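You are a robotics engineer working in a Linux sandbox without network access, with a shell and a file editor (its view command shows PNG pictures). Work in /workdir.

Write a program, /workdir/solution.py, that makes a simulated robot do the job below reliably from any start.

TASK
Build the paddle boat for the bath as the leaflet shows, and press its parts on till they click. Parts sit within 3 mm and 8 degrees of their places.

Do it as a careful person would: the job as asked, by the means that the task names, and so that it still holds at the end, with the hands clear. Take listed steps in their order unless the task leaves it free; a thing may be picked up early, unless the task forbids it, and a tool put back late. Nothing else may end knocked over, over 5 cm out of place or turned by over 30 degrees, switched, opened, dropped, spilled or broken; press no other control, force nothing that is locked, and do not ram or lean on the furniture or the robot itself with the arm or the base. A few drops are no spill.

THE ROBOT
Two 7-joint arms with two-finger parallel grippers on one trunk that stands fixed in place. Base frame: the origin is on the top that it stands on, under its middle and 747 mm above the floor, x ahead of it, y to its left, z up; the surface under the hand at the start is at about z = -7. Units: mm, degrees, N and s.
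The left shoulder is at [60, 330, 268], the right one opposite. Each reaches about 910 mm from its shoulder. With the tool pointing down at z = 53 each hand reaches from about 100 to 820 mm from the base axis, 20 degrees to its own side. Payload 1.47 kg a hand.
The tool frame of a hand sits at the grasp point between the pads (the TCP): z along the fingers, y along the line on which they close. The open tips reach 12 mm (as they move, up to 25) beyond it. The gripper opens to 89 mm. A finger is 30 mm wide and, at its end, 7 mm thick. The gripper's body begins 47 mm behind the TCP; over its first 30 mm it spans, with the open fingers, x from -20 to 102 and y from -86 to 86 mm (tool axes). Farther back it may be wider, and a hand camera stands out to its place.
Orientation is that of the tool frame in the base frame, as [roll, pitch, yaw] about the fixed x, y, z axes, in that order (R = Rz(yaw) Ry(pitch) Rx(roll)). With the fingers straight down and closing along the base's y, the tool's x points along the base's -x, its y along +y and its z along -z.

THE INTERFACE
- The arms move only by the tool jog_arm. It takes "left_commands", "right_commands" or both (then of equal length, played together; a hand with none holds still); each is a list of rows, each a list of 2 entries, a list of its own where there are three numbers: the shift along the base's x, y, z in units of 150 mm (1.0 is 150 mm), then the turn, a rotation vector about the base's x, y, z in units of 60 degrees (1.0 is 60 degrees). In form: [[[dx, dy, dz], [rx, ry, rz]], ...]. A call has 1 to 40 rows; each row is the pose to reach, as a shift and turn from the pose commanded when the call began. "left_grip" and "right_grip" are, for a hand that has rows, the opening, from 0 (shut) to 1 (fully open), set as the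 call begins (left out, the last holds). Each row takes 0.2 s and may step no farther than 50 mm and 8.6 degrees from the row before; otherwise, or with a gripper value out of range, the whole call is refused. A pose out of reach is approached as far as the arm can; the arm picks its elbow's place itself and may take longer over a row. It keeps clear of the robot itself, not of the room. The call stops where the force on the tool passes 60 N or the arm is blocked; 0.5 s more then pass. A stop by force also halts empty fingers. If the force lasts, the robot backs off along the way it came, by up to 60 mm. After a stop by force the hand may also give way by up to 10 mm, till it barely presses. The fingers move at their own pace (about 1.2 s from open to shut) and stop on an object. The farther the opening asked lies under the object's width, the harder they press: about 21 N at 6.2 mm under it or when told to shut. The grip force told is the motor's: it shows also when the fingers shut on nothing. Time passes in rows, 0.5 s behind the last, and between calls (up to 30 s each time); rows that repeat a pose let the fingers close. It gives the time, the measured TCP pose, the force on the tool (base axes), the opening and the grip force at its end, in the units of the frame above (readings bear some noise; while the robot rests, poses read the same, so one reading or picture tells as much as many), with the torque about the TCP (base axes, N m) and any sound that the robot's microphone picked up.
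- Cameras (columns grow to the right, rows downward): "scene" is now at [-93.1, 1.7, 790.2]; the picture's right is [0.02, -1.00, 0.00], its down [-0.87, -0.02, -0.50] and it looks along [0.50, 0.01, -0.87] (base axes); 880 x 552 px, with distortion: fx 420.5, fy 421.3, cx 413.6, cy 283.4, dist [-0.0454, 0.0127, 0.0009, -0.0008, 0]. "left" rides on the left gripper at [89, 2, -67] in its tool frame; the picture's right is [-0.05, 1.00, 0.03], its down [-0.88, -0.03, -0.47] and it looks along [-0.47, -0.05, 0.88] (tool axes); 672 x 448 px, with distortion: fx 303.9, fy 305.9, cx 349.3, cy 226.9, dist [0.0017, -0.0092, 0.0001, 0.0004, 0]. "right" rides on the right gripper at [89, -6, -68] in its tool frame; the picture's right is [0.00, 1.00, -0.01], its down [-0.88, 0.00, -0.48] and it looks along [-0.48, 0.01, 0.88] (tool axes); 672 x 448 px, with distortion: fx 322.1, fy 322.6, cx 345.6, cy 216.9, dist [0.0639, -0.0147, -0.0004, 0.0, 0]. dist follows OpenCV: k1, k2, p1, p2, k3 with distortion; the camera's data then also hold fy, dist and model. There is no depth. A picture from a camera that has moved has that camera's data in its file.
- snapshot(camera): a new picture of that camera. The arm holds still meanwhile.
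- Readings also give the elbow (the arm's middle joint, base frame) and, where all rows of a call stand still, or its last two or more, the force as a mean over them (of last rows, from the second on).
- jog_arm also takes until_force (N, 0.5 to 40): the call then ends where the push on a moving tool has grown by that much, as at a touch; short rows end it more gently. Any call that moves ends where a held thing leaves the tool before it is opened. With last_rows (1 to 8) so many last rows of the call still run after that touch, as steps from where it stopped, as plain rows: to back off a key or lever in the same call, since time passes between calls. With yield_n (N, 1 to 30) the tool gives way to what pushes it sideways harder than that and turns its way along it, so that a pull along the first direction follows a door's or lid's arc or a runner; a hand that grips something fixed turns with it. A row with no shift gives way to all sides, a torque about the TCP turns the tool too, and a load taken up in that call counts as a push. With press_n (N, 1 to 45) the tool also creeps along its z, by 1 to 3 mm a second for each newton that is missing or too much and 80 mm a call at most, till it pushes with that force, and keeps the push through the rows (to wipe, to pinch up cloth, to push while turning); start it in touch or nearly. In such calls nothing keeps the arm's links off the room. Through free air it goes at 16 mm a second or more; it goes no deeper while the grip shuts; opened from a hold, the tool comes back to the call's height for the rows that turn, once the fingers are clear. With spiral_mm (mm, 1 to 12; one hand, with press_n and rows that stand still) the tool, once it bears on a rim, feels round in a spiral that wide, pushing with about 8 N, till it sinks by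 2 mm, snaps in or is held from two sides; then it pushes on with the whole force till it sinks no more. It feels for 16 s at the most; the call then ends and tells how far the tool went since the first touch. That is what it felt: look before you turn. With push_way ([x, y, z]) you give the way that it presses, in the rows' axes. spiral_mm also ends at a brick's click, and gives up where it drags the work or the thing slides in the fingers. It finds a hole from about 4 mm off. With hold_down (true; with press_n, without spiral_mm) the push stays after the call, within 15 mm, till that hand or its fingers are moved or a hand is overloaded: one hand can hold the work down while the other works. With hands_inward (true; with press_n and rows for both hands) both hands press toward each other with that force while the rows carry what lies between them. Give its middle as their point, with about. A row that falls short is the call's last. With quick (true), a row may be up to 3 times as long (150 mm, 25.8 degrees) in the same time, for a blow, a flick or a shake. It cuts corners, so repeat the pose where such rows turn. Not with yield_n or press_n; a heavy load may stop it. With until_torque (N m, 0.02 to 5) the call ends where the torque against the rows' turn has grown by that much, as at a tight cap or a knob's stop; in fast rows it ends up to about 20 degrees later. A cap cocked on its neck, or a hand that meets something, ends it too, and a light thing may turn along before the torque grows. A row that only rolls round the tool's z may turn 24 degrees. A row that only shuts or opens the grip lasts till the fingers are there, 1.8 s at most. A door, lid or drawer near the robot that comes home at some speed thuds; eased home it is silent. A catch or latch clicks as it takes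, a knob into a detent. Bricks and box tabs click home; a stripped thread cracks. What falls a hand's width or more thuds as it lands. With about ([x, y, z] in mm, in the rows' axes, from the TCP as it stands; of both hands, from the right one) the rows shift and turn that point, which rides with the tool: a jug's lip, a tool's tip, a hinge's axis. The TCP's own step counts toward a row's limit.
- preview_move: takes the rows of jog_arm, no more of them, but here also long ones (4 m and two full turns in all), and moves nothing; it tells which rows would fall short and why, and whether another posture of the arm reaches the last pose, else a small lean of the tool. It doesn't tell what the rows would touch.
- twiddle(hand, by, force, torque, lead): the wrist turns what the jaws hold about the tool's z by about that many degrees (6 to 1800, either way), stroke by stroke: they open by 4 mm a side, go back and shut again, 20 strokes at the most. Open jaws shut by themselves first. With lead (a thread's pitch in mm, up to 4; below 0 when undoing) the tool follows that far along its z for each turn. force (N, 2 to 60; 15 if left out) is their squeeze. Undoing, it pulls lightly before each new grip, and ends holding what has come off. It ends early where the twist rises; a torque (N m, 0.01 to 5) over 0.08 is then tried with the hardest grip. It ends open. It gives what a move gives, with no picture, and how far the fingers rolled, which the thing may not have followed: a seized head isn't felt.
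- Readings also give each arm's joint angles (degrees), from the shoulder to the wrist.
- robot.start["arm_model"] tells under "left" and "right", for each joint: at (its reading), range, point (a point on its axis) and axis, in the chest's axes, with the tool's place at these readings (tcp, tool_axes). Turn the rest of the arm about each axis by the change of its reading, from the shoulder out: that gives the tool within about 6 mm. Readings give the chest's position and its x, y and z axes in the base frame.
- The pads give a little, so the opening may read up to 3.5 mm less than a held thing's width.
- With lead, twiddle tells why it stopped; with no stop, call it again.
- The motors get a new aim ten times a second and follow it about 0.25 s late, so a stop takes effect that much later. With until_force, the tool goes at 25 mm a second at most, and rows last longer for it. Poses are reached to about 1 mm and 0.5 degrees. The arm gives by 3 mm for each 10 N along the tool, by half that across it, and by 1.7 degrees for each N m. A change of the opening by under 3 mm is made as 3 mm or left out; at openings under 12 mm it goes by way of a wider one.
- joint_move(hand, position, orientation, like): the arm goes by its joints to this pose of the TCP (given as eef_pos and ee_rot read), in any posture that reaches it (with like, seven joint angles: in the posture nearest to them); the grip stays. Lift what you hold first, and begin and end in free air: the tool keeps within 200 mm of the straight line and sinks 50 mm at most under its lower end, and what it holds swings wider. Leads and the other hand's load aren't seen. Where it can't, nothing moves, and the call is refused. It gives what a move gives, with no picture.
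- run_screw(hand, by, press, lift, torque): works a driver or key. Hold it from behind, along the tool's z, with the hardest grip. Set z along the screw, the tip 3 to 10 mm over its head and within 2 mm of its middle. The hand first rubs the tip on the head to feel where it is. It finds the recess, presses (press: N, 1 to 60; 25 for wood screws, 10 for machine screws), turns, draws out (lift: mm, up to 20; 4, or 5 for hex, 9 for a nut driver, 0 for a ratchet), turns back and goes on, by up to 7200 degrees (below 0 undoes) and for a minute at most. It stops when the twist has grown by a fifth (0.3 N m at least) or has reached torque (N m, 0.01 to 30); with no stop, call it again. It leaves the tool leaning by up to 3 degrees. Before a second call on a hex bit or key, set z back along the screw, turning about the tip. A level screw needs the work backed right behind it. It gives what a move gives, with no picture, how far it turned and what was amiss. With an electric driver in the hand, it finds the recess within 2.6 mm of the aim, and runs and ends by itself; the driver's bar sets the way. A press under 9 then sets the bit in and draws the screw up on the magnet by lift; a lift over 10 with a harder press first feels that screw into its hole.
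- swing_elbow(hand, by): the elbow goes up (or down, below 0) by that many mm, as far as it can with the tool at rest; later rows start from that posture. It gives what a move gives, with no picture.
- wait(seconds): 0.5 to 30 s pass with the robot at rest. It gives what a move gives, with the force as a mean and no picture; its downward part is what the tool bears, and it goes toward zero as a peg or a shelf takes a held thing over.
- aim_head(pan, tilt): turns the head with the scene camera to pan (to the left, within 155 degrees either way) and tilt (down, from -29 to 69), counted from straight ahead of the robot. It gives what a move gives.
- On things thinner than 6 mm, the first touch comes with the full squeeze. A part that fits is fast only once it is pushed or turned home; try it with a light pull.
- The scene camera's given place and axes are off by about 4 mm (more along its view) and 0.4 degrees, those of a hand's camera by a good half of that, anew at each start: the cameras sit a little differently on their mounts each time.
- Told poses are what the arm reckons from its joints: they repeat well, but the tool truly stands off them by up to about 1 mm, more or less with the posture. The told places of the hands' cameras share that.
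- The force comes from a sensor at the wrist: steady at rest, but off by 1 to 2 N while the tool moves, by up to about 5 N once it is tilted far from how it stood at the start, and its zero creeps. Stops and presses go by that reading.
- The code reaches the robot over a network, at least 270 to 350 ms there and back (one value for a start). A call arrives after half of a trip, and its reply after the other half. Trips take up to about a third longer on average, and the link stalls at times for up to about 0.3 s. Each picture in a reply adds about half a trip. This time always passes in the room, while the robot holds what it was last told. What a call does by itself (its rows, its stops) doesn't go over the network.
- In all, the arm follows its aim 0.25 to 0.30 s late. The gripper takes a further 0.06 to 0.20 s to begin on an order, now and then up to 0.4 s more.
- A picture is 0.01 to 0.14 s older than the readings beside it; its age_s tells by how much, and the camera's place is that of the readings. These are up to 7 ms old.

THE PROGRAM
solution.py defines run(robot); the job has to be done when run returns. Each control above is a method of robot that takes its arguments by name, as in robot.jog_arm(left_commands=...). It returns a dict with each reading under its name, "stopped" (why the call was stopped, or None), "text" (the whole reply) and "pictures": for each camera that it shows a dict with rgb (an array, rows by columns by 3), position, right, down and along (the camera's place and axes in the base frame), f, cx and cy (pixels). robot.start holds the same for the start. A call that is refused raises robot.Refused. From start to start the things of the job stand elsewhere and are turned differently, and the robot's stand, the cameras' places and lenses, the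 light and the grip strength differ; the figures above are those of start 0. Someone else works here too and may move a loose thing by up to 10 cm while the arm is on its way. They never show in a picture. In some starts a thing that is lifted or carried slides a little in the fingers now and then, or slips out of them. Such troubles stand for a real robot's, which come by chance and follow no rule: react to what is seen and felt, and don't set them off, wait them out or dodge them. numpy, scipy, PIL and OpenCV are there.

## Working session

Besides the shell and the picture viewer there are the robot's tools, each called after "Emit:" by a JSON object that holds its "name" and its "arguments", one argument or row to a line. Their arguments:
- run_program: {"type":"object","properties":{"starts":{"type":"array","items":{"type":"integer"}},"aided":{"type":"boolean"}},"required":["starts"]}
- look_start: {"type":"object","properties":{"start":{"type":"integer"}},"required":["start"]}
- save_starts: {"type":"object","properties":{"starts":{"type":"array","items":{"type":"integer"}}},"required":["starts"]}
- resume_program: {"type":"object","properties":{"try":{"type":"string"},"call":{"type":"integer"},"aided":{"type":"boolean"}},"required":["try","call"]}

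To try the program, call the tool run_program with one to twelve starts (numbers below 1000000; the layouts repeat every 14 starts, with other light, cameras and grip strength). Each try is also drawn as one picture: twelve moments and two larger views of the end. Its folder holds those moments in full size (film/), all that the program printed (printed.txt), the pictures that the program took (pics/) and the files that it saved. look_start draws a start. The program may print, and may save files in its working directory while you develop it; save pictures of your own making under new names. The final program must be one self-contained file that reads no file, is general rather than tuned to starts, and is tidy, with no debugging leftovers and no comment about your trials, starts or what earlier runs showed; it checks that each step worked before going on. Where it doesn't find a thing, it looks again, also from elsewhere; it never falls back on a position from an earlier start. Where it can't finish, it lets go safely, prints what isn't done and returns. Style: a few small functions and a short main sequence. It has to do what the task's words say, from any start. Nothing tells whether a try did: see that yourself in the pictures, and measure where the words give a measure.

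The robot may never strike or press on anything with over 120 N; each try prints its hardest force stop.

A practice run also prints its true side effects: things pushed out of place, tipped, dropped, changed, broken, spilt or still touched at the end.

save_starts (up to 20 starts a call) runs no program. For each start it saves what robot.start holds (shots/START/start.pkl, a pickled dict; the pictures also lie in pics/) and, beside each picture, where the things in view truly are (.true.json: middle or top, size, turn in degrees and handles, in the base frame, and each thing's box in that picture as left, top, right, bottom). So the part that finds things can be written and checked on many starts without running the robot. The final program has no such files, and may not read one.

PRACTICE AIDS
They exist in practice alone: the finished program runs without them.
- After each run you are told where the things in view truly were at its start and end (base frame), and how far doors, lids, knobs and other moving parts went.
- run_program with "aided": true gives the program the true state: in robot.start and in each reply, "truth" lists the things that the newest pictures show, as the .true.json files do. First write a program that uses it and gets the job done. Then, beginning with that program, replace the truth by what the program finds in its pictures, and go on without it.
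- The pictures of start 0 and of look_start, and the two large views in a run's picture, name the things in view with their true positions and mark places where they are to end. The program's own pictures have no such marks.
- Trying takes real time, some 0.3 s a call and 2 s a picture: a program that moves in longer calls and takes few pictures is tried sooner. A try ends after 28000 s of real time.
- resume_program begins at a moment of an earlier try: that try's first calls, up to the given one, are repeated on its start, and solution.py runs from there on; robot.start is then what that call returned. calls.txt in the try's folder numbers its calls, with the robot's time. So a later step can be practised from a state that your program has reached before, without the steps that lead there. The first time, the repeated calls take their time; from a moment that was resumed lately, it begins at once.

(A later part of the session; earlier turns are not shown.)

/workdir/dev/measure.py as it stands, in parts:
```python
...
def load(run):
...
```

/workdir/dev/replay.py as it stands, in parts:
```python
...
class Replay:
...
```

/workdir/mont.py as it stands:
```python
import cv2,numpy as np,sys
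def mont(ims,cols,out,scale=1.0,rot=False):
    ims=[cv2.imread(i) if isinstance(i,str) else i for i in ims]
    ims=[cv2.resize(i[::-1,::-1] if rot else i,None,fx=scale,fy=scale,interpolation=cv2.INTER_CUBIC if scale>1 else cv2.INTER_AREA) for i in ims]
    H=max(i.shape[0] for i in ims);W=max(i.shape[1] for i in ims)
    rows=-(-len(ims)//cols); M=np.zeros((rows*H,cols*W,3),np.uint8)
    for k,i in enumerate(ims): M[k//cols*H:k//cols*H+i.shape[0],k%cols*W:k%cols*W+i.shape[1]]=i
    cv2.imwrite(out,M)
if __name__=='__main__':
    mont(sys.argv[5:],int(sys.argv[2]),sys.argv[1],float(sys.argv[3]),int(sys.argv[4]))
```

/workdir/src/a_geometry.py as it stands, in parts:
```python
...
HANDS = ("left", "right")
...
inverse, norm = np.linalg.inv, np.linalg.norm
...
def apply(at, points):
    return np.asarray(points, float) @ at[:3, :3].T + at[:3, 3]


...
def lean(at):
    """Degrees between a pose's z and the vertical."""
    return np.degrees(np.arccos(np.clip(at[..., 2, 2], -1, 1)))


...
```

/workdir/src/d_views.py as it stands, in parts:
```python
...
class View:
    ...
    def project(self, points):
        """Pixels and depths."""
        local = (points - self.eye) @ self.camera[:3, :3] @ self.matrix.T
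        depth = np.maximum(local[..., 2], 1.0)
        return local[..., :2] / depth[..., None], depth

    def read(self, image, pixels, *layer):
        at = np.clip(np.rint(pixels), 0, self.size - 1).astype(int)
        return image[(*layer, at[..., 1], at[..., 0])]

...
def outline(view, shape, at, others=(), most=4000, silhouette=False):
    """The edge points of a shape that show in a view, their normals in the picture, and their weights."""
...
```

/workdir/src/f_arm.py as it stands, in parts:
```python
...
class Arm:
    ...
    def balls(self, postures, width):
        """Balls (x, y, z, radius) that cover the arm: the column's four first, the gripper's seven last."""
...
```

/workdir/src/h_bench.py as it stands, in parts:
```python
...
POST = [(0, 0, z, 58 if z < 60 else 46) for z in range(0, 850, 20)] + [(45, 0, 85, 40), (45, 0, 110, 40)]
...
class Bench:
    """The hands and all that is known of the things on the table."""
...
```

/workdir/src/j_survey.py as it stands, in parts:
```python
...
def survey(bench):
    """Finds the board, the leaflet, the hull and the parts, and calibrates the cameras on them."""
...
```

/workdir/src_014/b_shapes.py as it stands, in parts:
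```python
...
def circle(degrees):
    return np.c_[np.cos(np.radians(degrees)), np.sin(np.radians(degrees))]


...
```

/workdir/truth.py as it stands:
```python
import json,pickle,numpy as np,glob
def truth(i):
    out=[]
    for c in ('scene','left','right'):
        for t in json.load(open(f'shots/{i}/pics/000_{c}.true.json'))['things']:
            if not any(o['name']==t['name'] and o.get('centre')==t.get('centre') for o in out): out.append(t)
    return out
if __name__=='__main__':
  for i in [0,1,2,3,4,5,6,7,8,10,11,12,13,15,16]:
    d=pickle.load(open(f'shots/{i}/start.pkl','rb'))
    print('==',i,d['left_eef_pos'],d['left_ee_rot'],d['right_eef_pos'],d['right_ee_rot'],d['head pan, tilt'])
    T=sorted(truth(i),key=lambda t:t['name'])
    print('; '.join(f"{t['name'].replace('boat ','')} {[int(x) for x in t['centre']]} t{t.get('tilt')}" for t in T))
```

```bash
cd /workdir && cat src/l_*.py
```

```text
# ---------------------------------------------------------------- keeping track

def locate_boat(bench):
    """Measures the boat's pose anew, after a wider look if it has gone."""
    for distance in (330, 400, 470):
        if fit_boat(bench, look_round(bench, bench.hull.middle, 230, 2)):
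            return
        with suppress(Failed):
            at = find_boat(bench, look_round(bench, bench.hull.middle, distance, 2), 0)
            at[2, 3] = bench.ground(at[:3, 3])
            bench.move_boat(at)
    raise Failed("the boat is not to be found")


def locate(bench, part):
    """Looks at a loose part and its neighbours from two sides, and searches for any that have gone."""
    for attempt in range(4):
        if part.at is None:
            find_parts(bench, sweep(bench, 240 + 40 * attempt), 0.48)
            continue
        place, known = np.r_[part.middle[:2], bench.board[2, 3] + 15], len(bench.placed())
        views = look_round(bench, place, 200, 2)
        for other in bench.loose():
            if norm((other.middle - place)[:2]) < 110:
                settle(bench, views, other)
        seen = part.at is not None
        if len(bench.placed()) < known:
            find_parts(bench, views + look_round(bench, place, 330, 2), 0.5)
        if seen:
            return
    raise Failed(f"the {part.name} is not to be found")


def follow_held(hand, view):
    """Notes where a view shows the held part, which may have slid in the fingers."""
    part, at = hand.held, view.tool @ inverse(hand.grasp)
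    frame = pose(at[:3, 3] - view.tool[:3, 3]) @ view.tool
    now, share = fit([view], part.shape, at, (1, 0.3, 0, 0, 0, 2 * (part.kind.turn == 360), 0), frame=frame,
                     spans=(9, 6, 4, 2, 2), focus=np.zeros(3))
    if share < 0.45 or apart(at, now)[0] > 2.5:
        now, share = fit([view], part.shape, at, (2, 0.5, 3, 1, 5, 1, 0), frame=view.tool @ pose(UP * 15),
                         spans=(20, 16, 12, 8, 5, 3, 2, 2))
    if share < 0.35:
        raise Failed(f"the {part.name} has slid in the fingers")
    hand.grasp = inverse(now) @ view.tool


def take_aim(bench, hand):
    """Notes where a new picture shows the held part and the boat; tells whether it shows the boat."""
    part, view = hand.held, hand.picture()
    follow_held(hand, view)
    view.cover([*view.robot, apply(view.tool @ inverse(hand.grasp), part.shape.corners)])
    return fit_boat(bench, [view], focus=np.array(part.step.place))


def check_seated(bench, part, views):
    """Looks whether a part sits in its place, and from other sides too if some views leave a doubt."""
    match = refine(views, part.shape, part.at, bench.things([part]), (1, 1, 1, 0, 0, 0, 0))
    if match.share < 0.4 or apart(match.at, part.at)[0] > 3:
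        if len(views) > 1:
            raise Failed(f"the {part.name} isn't in its place")
        check_seated(bench, part, look_round(bench, part.middle, 200, 3))


# ---------------------------------------------------------------- handling

def lower(hand, tool, **options):
    """A guarded move down to a tool pose."""
    hand.glide(tool, step=5, until_force=6, **options)
    if apart(hand.tool, tool)[0] > 3.5:
        raise Failed("something is in the way")


def check_grip(hand, width):
    if abs(hand.width - width) > 4:
        raise Failed("the fingers don't hold the part")


def let_go(hand, opening):
    """Opens the fingers, notes where the part was left, and draws the hand up."""
    if hand.held:
        hand.held.at, hand.held = hand.tool @ inverse(hand.grasp), None
    hand.jog(opening=opening)
    hand.jog(UP * HOVER)
    hand.jog(opening=FULL_OPENING)


def grip_part(bench, part, plan):
    """Goes over a part, makes sure that it is still there, and shuts the fingers on it."""
    hand, grip = plan.hand, inverse(part.at) @ plan.pick.tool
    park(bench, hand.other)
    travel(bench, hand, plan.pick.above)
    match = refine([hand.picture()], part.shape, part.at, bench.things([part]), (1, 1, 0, 0, 0, 0, 0))
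    if match.share < 0.3:
        raise Failed(f"the {part.name} has moved")
    try:
        hand.jog(opening=plan.pick.opening)
        lower(hand, match.at @ grip)
        slip, twist = between(np.eye(4), inverse(match.at @ grip) @ hand.tool)
        hand.jog(opening=0)
        check_grip(hand, plan.width)
    except Failed:
        let_go(hand, plan.pick.opening)
        raise
    hand.held, hand.grasp, part.at = part, grip @ pose(slip * [1, 0, 1], twist * [0, 1, 0]), None


def put_back(bench, plan):
    """Returns a held part to where it was taken, unless it has slipped out."""
    hand = plan.hand
    hand.jog(UP * np.clip(plan.place.tool[2, 3] + HOVER - hand.tool[2, 3], 0, HOVER))
    if hand.width > 5:
        with suppress(Failed):
            park(bench, hand.other)
            travel(bench, hand, plan.pick.above)
        hand.jog(UP * (plan.pick.tool[2, 3] - hand.tool[2, 3]), step=5, until_force=4)
    let_go(hand, plan.pick.opening)


@contextmanager
def holding(bench, part, plan):
    """Takes a part over its goal; puts it back if something fails while it is held."""
    if plan.cost == np.inf:
        raise Failed(f"no way to take the {part.name}")
    grip_part(bench, part, plan)
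    try:
        plan.hand.jog(UP * HOVER)
        check_grip(plan.hand, plan.width)
        travel(bench, plan.hand, plan.place.above)
        check_grip(plan.hand, plan.width)
        yield plan.hand
    finally:
        if plan.hand.held:
            put_back(bench, plan)


def carry(bench, part, plan):
    """Takes a part to another place on the board."""
    with holding(bench, part, plan) as hand:
        follow_held(hand, hand.picture())
        lower(hand, pose(UP * -0.5) @ plan.goal @ hand.grasp)
        let_go(hand, plan.place.opening)


def press(hand, most):
    """Pushes down harder and harder, against the arm's drift, till a click or a force; gives the way back."""
    start, rest, total = hand.tool, hand.force, np.zeros((2, 3))
    while not hand.clicked and (push := hand.force - rest)[2] < most and (depth := -total[0, 2]) < 50:
        stride = min(2 + 0.6 * depth, 7, (most + 3 - push[2]) * (depth + 1) / max(push[2], 1))
        shift, turn = between(hand.tool, start)
        move = (total + [shift + 0.15 * push, turn]) * (depth + stride) / max(depth, 2) - total
        move[0, 2] = -stride
        total += move
        if hand.jog(*move):
            return 0 * total
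    return between(pose(start[:3, 3] + total[0], total[1]) @ pose(-start[:3, 3]) @ start, hand.tool)


NUDGES = np.r_[[(0, 0)], 1.2 * circle([0, 180, 90, 270]), 1.7 * circle([45, 225, 135, 315]), 2.4 * circle([0, 180])]


def slide_on(hand, tool, step):
    """Feels for the place at which the held part slides down onto its seat."""
    def down():
        return hand.clicked or hand.tool[2, 3] - tool[2, 3] < min(0.55 * step.travel, 4.5)

    hand.clicked = False
    for nudge in NUDGES:
        aim = pose(tool[:3, :2] @ nudge * [1, 1, 0]) @ tool
        hand.glide(pose(UP * (step.travel + 3)) @ aim, step=5)
        hand.glide(aim, step=1.5, until_force=4)
        if not (down() or step.drop):
            hand.jog(press_n=8, spiral_mm=3, push_way=[0, 0, -1])
        if down():
            return
        hand.jog(UP * (tool[2, 3] + step.travel + 2 - hand.tool[2, 3]))
    raise Failed(f"the {step.name} doesn't slide on")


def plan_touch(bench, hand, other_posture, point):
    """The cost, the tool pose and the posture above it for holding shut fingertips just over a point of the boat."""
    ways = grid([-2.5, 0, 2.5], [-2.5, 0, 2.5], [fingertip(0) + 4], range(0, 360, 30))
    tools = np.array([bench.hull.at @ pose(point + way[:3]) @ yawed(way[3]) @ DOWN for way in ways])
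    stops = visits(Space(bench, hand, other_posture), tools, 0, (0, 0))
    costs = stops.cost + 3 * norm(ways[:, :2], axis=1) + 0.1 * norm((stops.above - hand.posture) * JOINT_SWEEP, axis=1)
    return costs.min(), hand, tools[costs.argmin()], stops.above[costs.argmin()]


@contextmanager
def pressing(bench, hands, point, force):
    """Pushes the shut fingers of one of some hands down on a point of the boat, till a click or a force."""
    cost, hand, tool, above = least(
        plan_touch(bench, hand, PARKED if hand.other in hands else hand.other.posture, point) for hand in hands)
    if cost == np.inf:
        raise Failed("no way to press on the boat")
    if hand.other in hands:
        park(bench, hand.other)
    hand.jog(opening=0)
    travel(bench, hand, above)
    hand.clicked, way_back = False, ()
    try:
        lower(hand, tool)
        hand.jog(UP * -8, step=1.5, until_force=3)
        way_back = press(hand, force)
        yield hand
    finally:
        hand.jog(*way_back)
        hand.jog(UP * HOVER)
        hand.jog(opening=FULL_OPENING)


def press_home(bench, part):
    """Presses on the top of a part that stands on its seat till it clicks."""
    top = part.shape.dust[norm(part.shape.dust[:, :2], axis=1) < 2, 2].max()
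    point = np.multiply(part.step.place, bench.scale) + UP * top
    with pressing(bench, fitters(bench, part, bench.hull.at), point, 49) as hand:
        if not hand.clicked:
            raise Failed(f"the {part.name} doesn't click")
    return hand


def fit_on(bench, part, plan):
    """Takes a part to its seat and presses it home if it has a catch; for a clip, with the bow held down."""
    goal = inverse(bench.seat(part)) @ plan.goal
    with holding(bench, part, plan) as hand:
        if not take_aim(bench, hand):
            raise Failed("the boat has moved")
        with pressing(bench, [hand.other], FOREDECK * bench.scale, 15) if part.name == "clip" else nullcontext():
            lower(hand, pose(UP * (part.step.travel + 10)) @ bench.seat(part) @ goal @ hand.grasp)
            take_aim(bench, hand)
            slide_on(hand, bench.seat(part) @ goal @ hand.grasp, part.step)
            if not part.step.drop:
                hand.jog(*press(hand, 9))
            let_go(hand, plan.place.opening)
            part.at = bench.seat(part) @ pose(UP * -part.step.drop) @ goal
            if not (part.step.drop or hand.clicked):
                hand = press_home(bench, part)
    views = [hand.picture()]
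    if part.step.drop:
        check_seated(bench, part, views)
    part.mounted = True
    fit_boat(bench, views)


# ---------------------------------------------------------------- the job

def place_hull(bench):
    """Clears a site that suits both hands and puts the hull there."""
    site = choose_site(bench)
    for part in bench.loose():
        if crowding(bench, part, site) > 0:
            locate(bench, part)
            carry(bench, part, plan_staging(bench, part, site))
    carry(bench, bench.hull, best_plan(bench, bench.hull, [site]))
    measure_hull(bench, look_round(bench, bench.hull.middle, 215, 3))


def feel_level(bench):
    """Corrects the height of the hull and the board by a touch on the deck."""
    with pressing(bench, bench.hands, FOREDECK * bench.scale, 3) as hand:
        rise = hand.tool[2, 3] - fingertip(0) + PAD_GIVE - apply(bench.hull.at, FOREDECK * bench.scale)[2]
    if abs(rise) > 4:
        raise Failed("the deck isn't where it was seen")
    bench.board, bench.hull.at = pose(UP * rise) @ bench.board, pose(UP * rise) @ bench.hull.at


def mount(bench, part):
    """Stands a part up within reach, if need be, and fits it."""
    for moves in range(4):
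        locate(bench, part)
        aslant = part.name == "flag" or moves > 1
        plan = plan_fitting(bench, part, 25 if aslant else 6) if aslant or lean(part.at) < 50 else NO_PLAN
        if plan.cost > 30:
            staging = plan_staging(bench, part, bench.hull.at, 85 + 150 * moves)
            if plan.cost >= staging.cost + 25 + 50 * moves:
                carry(bench, part, staging)
                continue
        return fit_on(bench, part, plan)
    raise Failed(f"the {part.name} can't be brought within reach")


def persist(bench, step, *arguments):
    """Tries a step several times, each time after a new look at the boat and in a somewhat other way."""
    for bench.restless in range(0, 30, 5):
        try:
            if bench.restless and step is not survey:
                locate_boat(bench)
            return step(bench, *arguments)
        except Failed as failure:
            reason = failure
    raise reason


def run(robot):
    bench = Bench(robot)
    try:
        for step in (survey, place_hull, feel_level):
            persist(bench, step)
        for part in bench.parts[1:]:
            persist(bench, mount, part)
    except Failed as failure:
        print(f"Stopped: {failure}. Not fitted:", ", ".join(p.name for p in bench.parts[1:] if not p.mounted))
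    for hand in bench.hands:
        with suppress(Failed):
            park(bench, hand)
```

```bash
cd /workdir && python3 dev/digest.py 016_start34 | head -80; grep SPIRAL runs/016_start34/trace.txt | cut -c1-420
```

```text
== 016_start34
 !!the hull is not where it was 
136 ballast r25 10/10
153 crown l20 0/0
168 hull l6 10/10 level[ 0.7 -0.1  0.4]
200 ballast r12 0/0 | (-0.1,-1.0)z-0.1 seen0.77
220 cabin l5 0/0 | (0.4,-1.2)z5.7 @[3.6 2.3 1. ] snap21N z0.0
248 wheel r11 0/0 | (0.2,-0.2)z-0.1 seen0.69
275 clip r27 10/10 | (0.6,0.3)z4.7 @[ 0.  -1.6  1.4] snap17N z-0.1
316 clip r28 40/40
333 clip r21 0/0 | (0.1,-0.6)z4.1 @[ 0.3 -0.1  0. ]*
368 vent r32 35/50
388 vent l13 0/0 | (-0.6,0.2)z7.2 @[-0.2  0.2  1.2] HOME snap23N [-0.5  0.  -2. ]
428 vent r34 49/40
449 vent l15 0/0 | (-0.1,-0.7)z1.7 HOME snap22N [ 0.   0.1 -1.7]
490 stack l105 20/20
508 stack r26 40/50
527 stack l6 0/0 | (1.1,-0.4)z7.4 @[-2.1 -2.3  1.7] HOME snap32N [ 0.1  0.  -1.7]
570 wheelhouse l17 10/10 !!it found no way there; nothing moved 
581 wheelhouse l17 10/10 !!it found no way there; nothing moved 
592 wheelhouse l18 10/10 !!it found no way there; nothing moved 
603 wheelhouse l20 10/10 !!it found no way there; nothing moved 
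614 wheelhouse l18 10/10 !!it found no way there; nothing moved 
625 wheelhouse l20 10/10 !!it found no way there; nothing moved 
236 SPIRAL [314.3 -84.2  78.1] [-4.1 -0.8  7.7] 17.5  ''
298 SPIRAL [ 274.8 -199.2   77.5] [ 2.4 -0.6  8.1] 17.5  ''
354 SPIRAL [ 358.8 -200.8   75.7] [ 0.4 -0.4  1.2] 2.3999999999999773 snap ''
405 SPIRAL [ 295.9 -155.    77.3] [-1.8  0.   2.5] 3.7999999999999545  ''
544 SPIRAL [ 313.9 -111.8  119.8] [-0.1 -1.4  8.3] 17.5  ''
```

```bash
cd /workdir && cat dev/trace.py dev/recorder.py dev/tail_all.py dev/tail_x.py dev/replay.py; nproc; free -g
```

```text
import sys, traceback
np.set_printoptions(suppress=True, precision=1, linewidth=200)
TRACE = open('trace.txt', 'w'); REC = []
NAMES={'boat hull':'hull','ballast block':'ballast','paddle wheel':'wheel','life ring':'ring','boat cabin':'cabin','axle clip':'clip','deck vent':'vent','wheelhouse':'wheelhouse','smokestack':'stack','wheelhouse roof':'roof','smokestack crown':'crown','duck captain':'duck','boat mast':'mast','boat flag':'flag'}
def note(*a):
    print(len(REC[0].log), *a, file=TRACE, flush=True)
def after(name, tell):
    f = globals()[name]
    def g(*a, **k):
        r = f(*a, **k); tell(r, *a, **k); return r
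    globals()[name] = g
def before(name, tell):
    f = globals()[name]
    def g(*a, **k):
        tell(*a, **k); return f(*a, **k)
    globals()[name] = g
def off(name, shape, at):
    T = next((r.get('truth', []) for n, a, r in REC[0].log[::-1] if n == 'snapshot'), [])
    c = apply(at, shape.middle * [name != 'duck', 1, 1]); ts = [t for t in T if NAMES.get(t['name']) == name and 'centre' in t]
    if not ts: return ''
    t = min(ts, key=lambda t: norm(c - t['centre'])); return f"err {c - t['centre']} lean {lean(at):.0f}/{t.get('tilt')}"
def told_refine(r, views, shape, at, *a, **k):
    who = sys._getframe(2).f_code.co_name
    if who in ('grip_part', 'fit_boat', 'settle', 'check_seated'):
        name = next((p.name for p in BENCH[0].parts if p.shape is shape), 'hull'); shape = BENCH[0].hull.shape if name == 'hull' else shape
        d, t = between(at, r.at @ np.diag([1 / norm(r.at[:3, 0])] * 3 + [1]))
        if who != 'settle' or r.share < 0.55 or norm(d) > 1.5: note('  ', who, name, f'{r.share:.2f}', d, t, off(name, shape, r.at))
after('refine', told_refine)
def told_fit(r, views, shape, at, *a, **k):
    who = sys._getframe(2).f_code.co_name
    if who in ('follow_held', 'take_aim'):
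        name = next((p.name for p in BENCH[0].parts if p.shape is shape), '?'); m = pose(shape.middle); d, t = between(at @ m, r[0] @ m); T = views[0].tool[:3, :3]
        note('  ', who, name, f'{r[1]:.2f}', d @ T, t @ T, off(name, shape, at))
after('fit', told_fit)
def told_take(b, p, plan):
    note('TAKE', p.name, plan.hand.name, f'cost {plan.cost:.0f} ({plan.pick.cost:.0f},{plan.place.cost:.0f}) lean {lean(-plan.pick.tool):.0f}/{lean(-plan.place.tool):.0f} w {plan.width:.1f}', p.middle, f'L{lean(p.at):.0f} ->', plan.goal[:3, 3], f'L{lean(plan.goal):.0f}', 't', plan.hand.readings['t'])
before('grip_part', told_take)
before('check_grip', lambda h, w: abs(h.width - w) > 1.5 and note('   width', h.width))
before('slide_on', lambda h, tool, step: note('   aim', tool[:3, 3]))
_jog = Hand.jog
def jog(s, shift=(0, 0, 0), turn=(0, 0, 0), **k):
    r = _jog(s, shift, turn, **k); who = [f.name for f in traceback.extract_stack()[-4:]]
    heard = REC[0].log[-1][2].get('heard')
    if 'press_n' in k: note('SPIRAL', s.tool[:3, 3], s.force, REC[0].log[-1][2]['t'] - REC[0].log[-2][2]['t'], heard or '', repr(REC[0].log[-1][2]['text'].split('t: ')[0][:400]))
    elif r or heard or 'press' in who or ('slide_on' in who and 'until_force' in k): note('     jog', s.name[0], np.array(shift), np.array(turn), '->', s.tool[:3, 3], 'F', s.force, s.width, heard or '', (r or '')[:40])
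    return r
Hand.jog = jog
BENCH = []; FAILS = []; LIMIT = [99]
_init = Bench.__init__
def init(s, robot):
    _init(s, robot); BENCH[:] = [s]
Bench.__init__ = init
def fail_init(s, text):
    note('FAILED', text, [f.name for f in traceback.extract_stack()[-5:-1] if f.name != 'g']); Exception.__init__(s, text)
    if 'no place' not in text: FAILS.append(text); print(len(REC[0].log), text[:80])
Failed.__init__ = fail_init
STATES = {}
def checkpoint(b, tag):
    note('CHECKPOINT', tag)
    STATES[len(REC[0].log)] = copy.deepcopy((b.scale, b.board, b.leaflet, [(p.at, p.mounted) for p in b.parts], [(h.told_mount, h.mount, h.tint) for h in b.hands]))
    pickle.dump(STATES, open('states.pkl', 'wb')); REC[0].save()
    if len(FAILS) >= LIMIT[0]: raise Enough()
class Enough(BaseException): pass
before('mount', lambda b, p: checkpoint(b, p.name))
before('press_home', lambda b, p: note('   HOME'))
after('feel_level', lambda r, b: note('   level', off('hull', b.hull.shape, b.hull.at)))
before('place_hull', lambda b: checkpoint(b, 'hull'))

def restore(robot, run, call):
    start, log = pickle.load(open(f'/workdir/runs/{run}/log.pkl', 'rb')); first = dict(start)
    for c, p in start['pictures'].items(): p['rgb'] = np.zeros((448, 672, 3), np.uint8)
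    robot.start = first; b = Bench(robot)
    for n, a, r in log[:call]:
        if n != 'snapshot' and not isinstance(r, str): b.hands[0].readings.update(r)
    robot.log[:] = log[:call]; pickle.dump((run, call), open('resumed.pkl', 'wb'))
    s, b.board, b.leaflet, parts, hands = pickle.load(open(f'/workdir/runs/{run}/states.pkl', 'rb'))[call]
    b.move_boat(parts[0][0] @ np.diag([s] * 3 + [1]))
    for p, (a, m) in zip(b.parts, parts): p.at, p.mounted = a, m
    for h, v in zip(b.hands, hands): h.told_mount, h.mount, h.tint = v
    return b
def traced(body, limit=99):
    def go(robot):
        robot = Recorder(robot); REC[:] = [robot]; LIMIT[0] = limit; t0 = time.time()
        try:
            body(robot)
        except Enough:
            print('enough')
        finally:
            robot.save(); print('wall', round(time.time() - t0), 'cpu', round(time.process_time()))
    return go


import pickle, time


class Recorder:
    def __init__(self, robot):
        self._r, self.start, self.Refused, self.log, self.spent = robot, robot.start, robot.Refused, [], {}

    def __getattr__(self, name):
        def call(**k):
            t0 = time.time()
            try:
                reply = getattr(self._r, name)(**k)
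            except self._r.Refused as e:
                self.log.append((name, k, str(e)))
                raise
            self.log.append((name, k, {**self.strip(reply), 'wall': time.time() - t0}))
            return reply
        return call

    def strip(self, reply):
        r = dict(reply)
        r['pictures'] = {c: {k: v for k, v in p.items() if k != 'rgb'} for c, p in reply.get('pictures', {}).items()}
        return r

    def save(self):
        pickle.dump((self.strip(self.start), self.log), open('log.pkl', 'wb'))
run = traced(run, 7)
_slide = slide_on
RNG = np.random.default_rng(1)
def slide_on(hand, tool, step):
    _slide(hand, tool if step.drop else pose([*(1.8 * circle([RNG.uniform(0, 360)])[0]), 0]) @ tool, step)
def load_log(run):
    d=f'/workdir/runs/{run}'; start,log=pickle.load(open(d+'/log.pkl','rb'))
    for c,p in start['pictures'].items(): p['rgb']=cv2.imread(f'{d}/pics/000_{c}.png')[...,::-1]
    files=sorted([f for f in glob.glob(d+'/pics/*.png') if not os.path.basename(f).startswith('000')],key=lambda f:int(os.path.basename(f).split('_')[0]))
    snaps=[l for l in log if l[0]=='snapshot']
    assert len(files)==len(snaps),(len(files),len(snaps))
    for f,l in zip(files,snaps): l[2]['file']=f
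    return start,log
def with_rgb(reply):
    return {**reply,'pictures':{c:{**p,'rgb':cv2.imread(reply['file'])[...,::-1]} for c,p in reply['pictures'].items()}}
def load_views(run,which=None):
    """bench with calibrated hands and the views of a run"""
    start,log=load_log(run); R=types.SimpleNamespace(start=start); b=Bench(R); V=[]; n=0
    for k,(name,a,reply) in enumerate(log):
        if isinstance(reply,str): continue
        if name=='snapshot':
            if which is None or n in which:
                R.snapshot=lambda camera:with_rgb(reply); v=b.hands[HANDS.index(a['camera'])].picture(); v.truth=reply.get('truth',[]); v.call=k+1; v.n=n; V.append(v)
            n+=1
        else: b.hands[0].readings.update(reply)
    return b,V
def all_truth(V):
    out=[]
    for v in V[::-1]:
        for t in v.truth:
            if 'centre' in t and not any(o['name']==t['name'] and norm(np.subtract(o['centre'],t['centre']))<20 for o in out): out.append(t)
    return out
class End(BaseException): pass
class Replay:
    class Refused(Exception): pass
    def __init__(s,run,stop=None): s.start,s.log=load_log(run); s.k=0; s.stop=stop or len(s.log)
    def __getattr__(s,name):
        def call(**k):
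            if s.k>=s.stop: raise End()
            n,a,reply=s.log[s.k]; s.k+=1
            if n!=name or set(a)!=set(k): print('DIVERGED at',s.k,n,a,name,k); raise End()
            if isinstance(reply,str): raise s.Refused(reply)
            return with_rgb(reply) if n=='snapshot' else reply
        return call
def restore(b,run,call=None):
    S=pickle.load(open(f'/workdir/runs/{run}/states.pkl','rb')); k=max([c for c in S if call is None or c<=call] or [min(S)])
    s,b.board,b.leaflet,parts,hands=S[k]; b.move_boat(parts[0][0]@np.diag([s/b.scale]*3+[1]))
    for p,(a,m) in zip(b.parts,parts): p.at,p.mounted=a,m
    for h,v in zip(b.hands,hands): h.told_mount,h.mount,h.tint=v
def view_at(run,call,cache={}):
    if run not in cache: cache[run]=load_log(run)
    start,log=cache[run]; R=types.SimpleNamespace(start=start); b=Bench(R); restore(b,run,call)
    for n,a,r in log[:call]:
        if n!='snapshot' and not isinstance(r,str): b.hands[0].readings.update(r)
    n,a,r=log[call-1]; R.snapshot=lambda camera:with_rgb(r); v=b.hands[HANDS.index(a['camera'])].picture(); v.truth=r.get('truth',[]); return b,v
def snaps_before(run,call,n):
    return [k+1 for k,l in enumerate(pickle.load(open(f'/workdir/runs/{run}/log.pkl','rb'))[1][:call]) if l[0]=='snapshot'][-n:]
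2
               total        used        free      shared  buff/cache   available
Mem:               3           0           3           0           0           3
Swap:              0           0           0
```

```bash
cd /workdir && cat dev/all.py; python3 - <<'E'
import pickle, numpy as np
np.set_printoptions(suppress=True,precision=1,linewidth=200)
s,log=pickle.load(open('runs/016_start34/log.pkl','rb'))
for k,(n,a,r) in enumerate(log):
    if 'spiral_mm' in a:
        h='left' if 'left_commands' in a else 'right'
        print(k+1,h,log[k-1][2][h+'_eef_pos'],log[k-1][2][h+'_wrist_force'],'->',r[h+'_eef_pos'],r[h+'_wrist_force'], r['stopped'])
        print([ (kk,v) for kk,v in r.items() if not kk.startswith(('left','right','chest','head','pictures','truth','text'))])
print(log[235][2]['text'])
E
```

```text
import glob,os
os.environ.setdefault('OMP_NUM_THREADS','1'); os.environ.setdefault('OPENBLAS_NUM_THREADS','1')
for f in sorted(glob.glob('/workdir/src/*.py'))+['/workdir/dev/common.py']: exec(compile(open(f).read(),f,'exec'))
from truth import truth
np.set_printoptions(suppress=True,precision=2,linewidth=200)
IDS=sorted(int(d) for d in os.listdir('/workdir/shots') if os.path.exists(f'/workdir/shots/{d}/start.pkl'))
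exec(open('/workdir/dev/replay.py').read())
236 left [311.1, -87.7, 82.8] [-1.5, -0.4, 0.5] -> [314.3, -84.2, 78.1] [-4.1, -0.8, 7.7] None
[('stopped', None), ('t', 536.0), ('the left tool went since the first touch', [1.9, 3.7, -4.5]), ('wall', 29.286176204681396)]
298 right [275.4, -197.3, 80.8] [0.4, 0.0, 0.7] -> [274.8, -199.2, 77.5] [2.4, -0.6, 8.1] None
[('stopped', None), ('t', 671.0), ('the right tool went since the first touch', [-1.3, -2.1, -3.2]), ('wall', 38.84976863861084)]
354 right [358.6, -201.3, 79.8] [0.5, -0.6, 0.5] -> [358.8, -200.8, 75.7] [0.4, -0.4, 1.2] stopped in row 1 (right hand): it sank and bears again, or is held from two sides; the commanded pose is now the measured one
[('stopped', 'stopped in row 1 (right hand): it sank and bears again, or is held from two sides; the commanded pose is now the measured one'), ('t', 784.6), ('the right tool went since the first touch', [0.2, 0.1, -0.7]), ('heard', 'snap'), ('stopped in row 1 (right hand)', 'it sank and bears again, or is held from two sides; the commanded pose is now the measured one'), ('wall', 3.498917818069458)]
405 left [295.5, -155.0, 83.3] [-1.9, -0.2, 0.8] -> [295.9, -155.0, 77.3] [-1.8, 0.0, 2.5] stopped in row 1 (left hand): it sank and bears again, or is held from two sides; the commanded pose is now the measured one
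[('stopped', 'stopped in row 1 (left hand): it sank and bears again, or is held from two sides; the commanded pose is now the measured one'), ('t', 899.4), ('the left tool went since the first touch', [0.1, 1.3, -6.2]), ('stopped in row 1 (left hand)', 'it sank and bears again, or is held from two sides; the commanded pose is now the measured one'), ('wall', 4.193760871887207)]
544 left [317.1, -109.9, 125.5] [-1.7, 0.0, 1.8] -> [313.9, -111.8, 119.8] [-0.1, -1.4, 8.3] None
[('stopped', None), ('t', 1219.1), ('the left tool went since the first touch', [-3.6, -1.7, -4.9]), ('wall', 32.55023956298828)]
t: 536.0
left_eef_pos: [314.3, -84.2, 78.1]
left_ee_rot: [-180.0, 0.3, 90.3]
left_wrist_force: [-4.1, -0.8, 7.7]
left_mean force: [-1.7, -0.31, 7.58]
left_ft_torque: [0.06, -0.18, -0.01]
left_gripper_width: 52.4
left_grip_force: 27.2
left_joint angles: [58.7, 15.5, -0.3, 124.4, 0.4, 39.9, 148.3]
left_elbow: [126.9, 220.2, 536.0]
right_eef_pos: [371.7, -589.9, 358.3]
right_ee_rot: [-179.9, -20.1, -40.0]
right_wrist_force: [0.6, -0.7, -0.9]
right_mean force: [0.5, -0.72, -0.84]
right_ft_torque: [0.08, 0.06, 0.05]
right_gripper_width: 88.8
right_grip_force: 0.1
right_joint angles: [-38.8, -30.0, -0.8, 130.1, -0.5, 59.8, 0.6]
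right_elbow: [-19.2, -267.1, 548.0]
left joints allow a turn about the tool's z of: [360.0, -30.0]
the left tool went since the first touch: [1.9, 3.7, -4.5]
chest position: [-0.0, -0.0, 267.9]
chest axes: [[1.0, 0.0, 0.0001], [0.0, 1.0, 0.0], [-0.0001, 0.0, 1.0]]
head pan, tilt: [-18.7, 58.1]
```

```bash
cd /workdir && awk '($1>=228 && $1<=242) || ($1>=293 && $1<=305) || ($1>=400 && $1<=409)|| ($1>=540 && $1<=556)' runs/016_start34/trace.txt | cut -c1-200; awk '$1>=55 && $1<=70' runs/016_start34/trace.txt | cut -c1-200
```

```text
231    follow_held cabin 0.62 [-0.5  0.3 -0. ] [-0.  -0.   0.2] err [0.9 1.4 0.3] lean 0/0
233    follow_held cabin 0.64 [ 0.   0.1 -0. ] [ 0.   0.  -0.1] err [0.8 0.3 0.1] lean 0/0
233    aim [310.7 -86.5  77.1]
235      jog l [  0.1   0.2 -16. ] [ 0.1  0.  -0.3] -> [311.1 -87.7  82.8] F [-1.5 -0.4  0.5] 52.4  stopped in row 10 (left hand): the force
236 SPIRAL [314.3 -84.2  78.1] [-4.1 -0.8  7.7] 17.5  ''
237      jog l [ 0.  0. -2.] [0. 0. 0.] -> [315.3 -84.5  77.9] F [-3.7  0.8 10.9] 52.4  
238      jog l [-2.4  1.4 -3.2] [0.3 0.  1.3] -> [315.2 -84.7  77.8] F [-1.2 -0.6 14.1] 52.4  
239      jog l [-3.3  2.4 -5.1] [0.5 0.2 0.5] -> [314.5 -83.7  77.1] F [ 0.7 -0.7 21.2] 52.4 snap 
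293      jog l [-1.4  2.  -5.1] [0.9 0.2 0. ] -> [318.3  -2.9  62.7] F [-2.6 -0.2 18.1] 0.0  
295    follow_held clip 0.51 [ 0.  -0.1  0. ] [ 0.  0. -0.] err [ 0.8 -0.5  1.8] lean 0/0
295    aim [ 274.8 -197.6   76.1]
297      jog r [-0.9 -0.6 -9.4] [-0.1 -0.1 -0.1] -> [ 275.4 -197.3   80.8] F [0.4 0.  0.7] 26.4  stopped in row 6 (right hand): the force
298 SPIRAL [ 274.8 -199.2   77.5] [ 2.4 -0.6  8.1] 17.5  ''
299      jog r [ 0.  0. -2.] [0. 0. 0.] -> [ 275.3 -199.    76.8] F [ 0.2 -1.9 13.8] 26.4  
300      jog r [-2.2 -1.  -3.2] [ 0.2 -0.5 -2.4] -> [ 273.8 -199.1   76. ] F [ 0.8  0.1 17. ] 26.4 snap 
400    follow_held vent 0.66 [-0.3  0.2  0. ] [-0.  0. -0.] err [ 0.3 -0.4  0.3] lean 0/0
402    follow_held vent 0.68 [ 0.2 -0.  -0. ] [-0. -0.  0.] err [ 0.5 -0.8  0.7] lean 0/0
402    aim [ 296.1 -155.2   76.1]
404      jog l [  0.4   0.2 -11.5] [-0.4  0.   0.2] -> [ 295.5 -155.    83.3] F [-1.9 -0.2  0.8] 22.0  stopped in row 6 (left hand): the force 
405 SPIRAL [ 295.9 -155.    77.3] [-1.8  0.   2.5] 3.7999999999999545  ''
406      jog l [ 0.  0. -2.] [0. 0. 0.] -> [ 296.  -155.4   77.2] F [-2.4  1.3  5.2] 22.0  
407      jog l [-0.5  1.5 -3.2] [ 0.   0.3 -0.3] -> [ 296.3 -155.5   77.1] F [-2.3  1.4  8.9] 22.0  
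408      jog l [-1.4  2.9 -5.1] [ 0.4 -0.2  0.5] -> [ 296.1 -155.4   76.9] F [-1.9 -0.8 15. ] 22.0  
541    follow_held stack 0.69 [-0.   0.1  0. ] [-0.  0.  0.] err [-0.  -0.4  1. ] lean 0/0
541    aim [ 316.  -109.5  118.1]
543      jog l [  0.    0.3 -10.3] [-0.1 -0.1  0.1] -> [ 317.1 -109.9  125.5] F [-1.7  0.   1.8] 23.7  stopped in row 6 (left hand): the force 
544 SPIRAL [ 313.9 -111.8  119.8] [-0.1 -1.4  8.3] 17.5  ''
545      jog l [ 0.  0. -2.] [0. 0. 0.] -> [ 313.8 -111.8  119.7] F [-0.2 -0.8 11.3] 23.7  
546      jog l [ 0.2  0.2 -3.2] [-0.2  0.3 -1.3] -> [ 314.3 -111.8  119.6] F [-1.6  1.7 17. ] 23.7  
547      jog l [-0.8  0.8 -2.4] [ 0.2 -0.4  0.1] -> [ 313.9 -112.1  119.6] F [-1.5  1.1 19.2] 23.7  
551    HOME
555      jog l [-0. -0. -8.] [0 0 0] -> [ 317.1 -111.9  142.4] F [-1.5  0.4  2.1] 0.0  stopped in row 5 (left hand): the force 
556      jog l [ 0.  0. -2.] [0. 0. 0.] -> [ 317.3 -112.2  142.3] F [-1.8  0.8  4.7] 0.0  
66 FAILED the hull is not where it was ['run', 'persist', 'survey', 'measure_hull']
```

```bash
cd /workdir && python3 - <<'E'
exec(open('dev/all.py').read())
import glob
for f in sorted(glob.glob('runs/*/log.pkl')):
    try: s,log=pickle.load(open(f,'rb'))
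    except Exception as e: continue
    cur=dict(s)
    for k,(n,a,r) in enumerate(log):
        if isinstance(r,str):
            if n=='joint_move':
                h=a['hand']; o=[x for x in HANDS if x!=h][0]
                print(f[5:-8],k+1,h,r[:50]); print('   from',np.array(cur[h+'_joint angles']),cur[h+'_eef_pos'],cur[h+'_gripper_width']); print('   to  ',np.array(a['like']).round(1),np.array(a['position']).round(1),'other',np.array(cur[o+'_joint angles']))
        elif n!='snapshot': cur.update(r)
E
```

```text
015_start16 309 right it found no way there; nothing moved
   from [  17.9   59.8    5.9   59.1   55.4   66.  -108.8] [664.2, 86.9, 110.6] 20.3
   to   [29.  53.8  0.6 59.7 32.3 65.9 84.3] [620.6 107.1 115.5] other [-38.5 -30.   -1.3 130.   -0.6  60.    0.6]
016_start34 571 left it found no way there; nothing moved
   from [71.1 34.8  0.1 87.3  8.6 64.7 47.1] [223.0, -236.8, 110.7] 88.8
   to   [ 74.5  27.5   0.2 100.2  12.6  51.6  90. ] [ 182.3 -238.9  112.1] other [-38.6 -30.1  -1.  130.1  -0.7  59.9   0.8]
016_start34 582 left it found no way there; nothing moved
   from [71.  34.5  0.3 87.7  8.5 64.4 47.2] [222.7, -236.2, 110.6] 88.8
   to   [ 74.4  27.3   0.2 100.2  12.5  51.8  90. ] [ 183.7 -238.4  114. ] other [-38.6 -30.1  -1.  130.1  -0.7  59.9   0.8]
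016_start34 593 left it found no way there; nothing moved
   from [71.2 34.6 -0.1 87.5  8.7 64.5 46.8] [223.8, -236.6, 110.4] 88.8
   to   [ 74.4  27.2   0.2 100.1  12.5  52.   89.9] [ 183.6 -238.6  115.5] other [-38.6 -30.1  -1.  130.1  -0.7  59.9   0.8]
016_start34 604 left it found no way there; nothing moved
   from [71.1 34.6  0.2 87.5  8.2 64.5 47.3] [223.9, -236.6, 111.0] 88.8
   to   [ 74.4  27.3   0.2 100.2  12.5  51.8  89.9] [ 183.9 -238.4  114. ] other [-38.6 -30.1  -1.  130.1  -0.7  59.9   0.8]
016_start34 615 left it found no way there; nothing moved
   from [71.2 34.7 -0.1 87.3  8.8 64.7 47.1] [223.7, -236.4, 111.0] 88.8
   to   [ 74.1  27.1   0.2 100.1  12.5  52.2  89.7] [ 186.  -237.4  116.6] other [-38.6 -30.1  -1.  130.1  -0.8  59.9   0.8]
016_start34 626 left it found no way there; nothing moved
   from [71.4 34.8 -0.4 87.3  8.8 64.8 47. ] [224.1, -236.4, 110.7] 88.8
   to   [ 74.8  27.4   0.2 100.   12.5  51.9  90.3] [ 179.8 -240.1  114.7] other [-38.6 -30.1  -1.  130.1  -0.8  59.9   0.8]
```

```bash
cd /workdir && cat > dev/t41.py <<'E'
exec(open('dev/all.py').read())
import glob
rows=[]
for f in sorted(glob.glob('runs/*/log.pkl')):
    try: s,log=pickle.load(open(f,'rb'))
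    except Exception as e: continue
    for c,p in s['pictures'].items(): p['rgb']=np.zeros((448,672,3),np.uint8)
    if 'left' not in s['pictures']: continue
    b=Bench(types.SimpleNamespace(start=s)); cur=b.hands[0].readings
    for k,(n,a,r) in enumerate(log):
        if n=='joint_move':
            h=b.hands[HANDS.index(a['hand'])]
            own=h.arm.balls(np.array(a['like']),h.width)[0,6:]; oth=h.other.arm.balls(h.other.posture,h.other.width)[0]
            d=cdist(own[:,:3],oth[:,:3])-own[:,3:]-oth[:,3]; i,j=np.unravel_index(d.argmin(),d.shape)
            P=np.array(POST,float); d2=cdist(own[:,:3],P[:,:3])-own[:,3:]-P[:,3]; i2,j2=np.unravel_index(d2.argmin(),d2.shape)
            oc=h.arm.balls(np.array(a['like']),h.width)[0,:6]; d3=(cdist(own[-7:,:3],oc[:,:3])-own[-7:,3:]-oc[:,3]).min()
            rows.append((d.min(),f[5:-8],k+1,h.name,i+6,j,round(d2.min()),i2+6,round(d3),isinstance(r,str),np.round(a['like']),np.round(a['position']),h.width))
        if n!='snapshot' and not isinstance(r,str): cur.update(r)
rows.sort(key=lambda r:r[0])
for r in rows[:32]: print(round(r[0]),*r[1:])
print()
rows.sort(key=lambda r:r[6])
for r in rows[:5]: print(round(r[0]),*r[1:])
print()
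rows.sort(key=lambda r:r[8])
for r in rows[:5]: print(round(r[0]),*r[1:])
E
python3 dev/t41.py
```

```text
-9 016_start34 626 left 24 5 43 11 420 True [ 75.  27.   0. 100.  13.  52.  90.] [ 180. -240.  115.] 88.8
-5 016_start34 571 left 24 5 45 11 419 True [ 75.  28.   0. 100.  13.  52.  90.] [ 182. -239.  112.] 88.8
-5 016_start34 593 left 24 5 45 11 419 True [ 74.  27.   0. 100.  12.  52.  90.] [ 184. -239.  116.] 88.8
-4 016_start34 582 left 24 5 45 11 419 True [ 74.  27.   0. 100.  13.  52.  90.] [ 184. -238.  114.] 88.8
-4 016_start34 604 left 24 5 46 11 419 True [ 74.  27.   0. 100.  13.  52.  90.] [ 184. -238.  114.] 88.8
-3 016_start34 615 left 24 5 47 11 419 True [ 74.  27.   0. 100.  12.  52.  90.] [ 186. -237.  117.] 88.8
23 016_start34 486 left 25 5 48 22 322 False [  69.   13.    0.  123.   37.   51. -116.] [ 148. -147.  117.] 88.4
23 011_start2 202 left 22 20 158 9 315 False [ 33.   5.  -0. 126.  -0.  49.  48.] [451.  78. 141.] 88.8
24 011_start2 246 left 22 20 158 9 314 False [ 33.   5.  -0. 126.  -0.  49.  48.] [450.  77. 141.] 88.8
24 016_start34 492 left 25 5 16 22 310 False [ 77.   8.   1. 132.  32.  37. -95.] [ 117. -137.  105.] 88.4
27 016_start34 580 left 24 5 35 9 438 False [71. 35.  0. 88.  9. 64. 47.] [ 223. -237.  111.] 88.8
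27 016_start34 569 left 24 5 35 9 438 False [71. 35.  0. 88.  9. 64. 47.] [ 223. -237.  111.] 88.8
27 016_start34 591 left 24 5 35 9 438 False [71. 35.  0. 88.  9. 64. 47.] [ 223. -237.  111.] 88.8
27 016_start34 624 left 24 5 35 9 438 False [71. 35.  0. 88.  9. 64. 47.] [ 223. -237.  111.] 88.8
27 016_start34 602 left 24 5 35 9 438 False [71. 35.  0. 88.  9. 64. 47.] [ 223. -237.  111.] 88.8
28 016_start34 613 left 24 5 35 9 438 False [71. 35.  0. 88.  9. 64. 47.] [ 223. -237.  111.] 88.8
32 016_start34 98 left 20 5 67 9 377 False [  63.   28.    0.   84.   19.   89. -140.] [ 220. -168.  202.] 88.8
32 016_start34 32 left 20 5 67 9 377 False [  63.   28.    0.   84.   19.   89. -140.] [ 220. -168.  200.] 88.8
33 016_start19 52 right 25 4 92 12 421 False [ 65.  14.   0. 110.  33.  44. -77.] [248. 229. 202.] 89.0
33 014_start4 454 right 24 4 26 13 333 False [ 77.  12.   1. 127.  31.  39.  85.] [115. 162. 104.] 88.9
37 016_start19 54 right 20 4 43 10 499 False [ 71.  31.   2.  97.  70.  21. -89.] [261. 353. 175.] 89.0
38 015_start27 57 right 25 4 42 10 538 False [  64.   59.    0.   46.   28.   80. -102.] [263. 340. 140.] 88.7
39 014_start1 54 right 25 22 25 10 590 False [ 69.  46.   0.  63.   8.  43. -15.] [327. 401. 206.] 88.9
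40 014_start4 56 right 25 4 75 10 393 False [  57.   38.    0.   79.   38.   93. -132.] [215. 199. 173.] 88.9
42 014_start4 255 right 22 4 76 12 394 False [  66.   17.    3.   77.    5.   90. -130.] [228. 182. 331.] 88.9
43 014_start4 253 right 25 4 68 10 382 False [  70.   23.    0.  104.    7.   58. -134.] [227. 182. 121.] 88.9
44 016_start34 489 left 24 5 47 13 321 False [ 74.  14.   0. 119.  10.  53.  48.] [ 163. -133.  111.] 88.4
44 010_start12 32 right 25 4 88 10 363 False [  61.   21.    0.   95.   25.   79. -126.] [219. 166. 204.] 88.8
45 014_start4 256 right 20 4 70 12 412 False [ 69.  14.   2.  84.   2.  85. -14.] [233. 176. 322.] 88.9
48 015_start16 215 left 24 24 150 9 364 False [ 35.  11.  -0. 118.  -0.  51.  51.] [466.  42. 142.] 0.0
49 014_start4 452 right 24 4 24 22 312 False [ 78.   6.   0. 131.  14.  39. 107.] [137. 133. 116.] 88.9
49 016_start34 577 left 25 5 77 9 433 False [  56.   41.    1.   87.   49.   73. -127.] [ 238. -240.  102.] 88.8

272 014_start4 425 right 24 4 -6 20 50 False [ 69. -35.   0. 168.  17.  61.  39.] [  79. -128.  107.] 88.9
201 014_start1 759 left 24 5 8 16 184 False [ 73. -30.   1. 160. -71.  42. -72.] [265.   8. 212.] 40.3
107 014_start4 402 right 25 4 9 20 211 False [ 72. -10.   0. 147.   0.  43. -65.] [174.  20. 124.] 88.9
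273 014_start4 422 right 22 4 12 22 55 False [  55.  -31.    0.  166.   25.   64. -140.] [ 105. -122.  114.] 88.9
24 016_start34 492 left 25 5 16 22 310 False [ 77.   8.   1. 132.  32.  37. -95.] [ 117. -137.  105.] 88.4

381 010_start7 29 left 9 10 170 9 25 False [  -7.  -42.    0.  157.   15.   90. -150.] [225. 287. 200.] 88.8
389 016_start19 34 left 9 10 180 9 26 False [  -4.  -44.    0.  157.   16.   90. -148.] [221. 274. 203.] 89.0
375 015_start27 33 left 9 10 164 9 31 False [  -9.  -40.    0.  155.   14.   89. -152.] [233. 294. 202.] 88.7
382 010_start5 31 left 9 10 171 9 37 False [  -6.  -40.    0.  155.   15.   89. -149.] [235. 283. 204.] 88.8
375 009_start13 29 left 9 10 162 9 45 False [  -9.  -36.    0.  153.   14.   87. -152.] [249. 299. 198.] 88.8
```

```bash
cd /workdir && cat dev/common.py | head -60; cat > dev/t42.py <<'E'
exec(open('dev/all.py').read())
import sys
run_=sys.argv[1]
R=Replay(run_); b=Bench(R)
_fit=fit
def fit(views,shape,at,doubt,*a,**k):
    r=_fit(views,shape,at,doubt,*a,**k)
    who=sys._getframe(1).f_code.co_name
    if who=='fit_boat':
        print('fit_boat',R.k,r[1],at[:3,3],r[0][:3,3],lean(at),norm(r[0][:3,0]),b.scale); global LAST; LAST=(views,shape,at,r[0])
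    return r
_settle=settle
def settle(bench,views,part):
    print('settle',part.name,part.middle,lean(part.at)); _settle(bench,views,part)
try: survey(b)
except (Failed,End,ZeroDivisionError) as e: print('E',repr(e))
pickle.dump(([(p.name,p.at) for p in b.parts],b.scale),open('v/t42.pkl','wb'))
print([ (t['name'],t.get('centre')) for t in R.start['truth']])
views,shape,at,at2=LAST
ims=[]
for v in views:
    im=v.rgb.copy()
    for a,c in ((at,(255,0,0)),(at2,(0,255,0))):
        p,_,_=outline(v,shape,a)
        for q in v.project(apply(a,p))[0]: cv2.circle(im,tuple(np.int32(q)),0,c,-1)
    ims.append(im)
cv2.imwrite('v/a.png',np.hstack(ims)[...,::-1])
E
time python3 dev/t42.py 016_start34
```

```text
import sys,glob,pickle,types,time
sys.path.insert(0,'/workdir')
from mont import mont
NAMES={'boat hull':'hull','ballast block':'ballast','paddle wheel':'wheel','life ring':'ring','boat cabin':'cabin','axle clip':'clip','deck vent':'vent','wheelhouse':'wheelhouse','smokestack':'stack','wheelhouse roof':'roof','smokestack crown':'crown','duck captain':'duck','boat mast':'mast','boat flag':'flag'}
def draw(view,shape,at,size=300,others=(),text=None):
    pts,n,w=outline(view,shape,at,others); px=view.project(apply(at,pts))[0]
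    if len(px)<3: return np.zeros((size,size,3),np.uint8)
    c=(px.min(0)+px.max(0))/2; r=(px.max(0)-px.min(0)).max()*0.6+4; k=size/2/r
    M=np.array([[k,0,size/2-k*c[0]],[0,k,size/2-k*c[1]]])
    im=cv2.warpAffine(view.rgb[...,::-1].copy(),M,(size,size),flags=cv2.INTER_CUBIC)
    for p in px*k+M[:,2]: cv2.circle(im,(int(round(p[0])),int(round(p[1]))),1 if size>250 else 0,(255,0,255),-1)
    if text: cv2.putText(im,text,(2,12),0,0.4,(0,0,0),3); cv2.putText(im,text,(2,12),0,0.4,(255,255,255),1)
    return im
def truth_error(part,T):
    ts=[t for t in T if NAMES.get(t['name'])==part.name]
    if not ts or part.at is None: return None,None
    mid=part.shape.middle.copy()
    if part.name=='duck': mid[0]=0
    c=apply(part.at,mid); t=min(ts,key=lambda t:norm(c-t['centre']))
    return c-t['centre'],t
def survey_offline(run):
    b,V=load_views(run); n=8 if run<'011' else 10
    learn_cameras(b,V[:n]); find_board(b,V[:n]); find_leaflet(b,V[:n])
    for v in V[n:]: v.hand.develop(v)
    measure_hull(b,V[n+8:n+11])
    return b,V[:n+11]
fit_boat 66 0.33745860465970634 [ 534.69 -155.18    2.72] [ 536.23 -154.27    5.6 ] 0.0 0.9868991476567798 0.9810895872240367
E Failed('the hull is not where it was')
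[('boat hull', [536.0, -153.0, 26.0]), ('ballast block', [297.0, -147.0, 18.0]), ('paddle wheel', [663.0, -104.0, 30.0]), ('life ring', [433.0, 27.0, 9.0]), ('boat cabin', [400.0, -282.0, 16.0]), ('axle clip', [769.0, -117.0, 10.0]), ('axle clip', [862.0, -69.0, 10.0]), ('deck vent', [512.0, -72.0, 13.0]), ('deck vent', [822.0, -80.0, 13.0]), ('wheelhouse', [178.0, -240.0, 12.0]), ('smokestack', [118.0, -136.0, 8.0]), ('wheelhouse roof', [188.0, -6.0, 6.0]), ('smokestack crown', [382.0, -31.0, 10.0]), ('duck captain', [609.0, -1.0, 14.0]), ('boat mast', [555.0, -226.0, 11.0]), ('boat flag', [745.0, -207.0, 11.0])]
real	0m19.397s
user	0m18.692s
sys	0m0.848s
```

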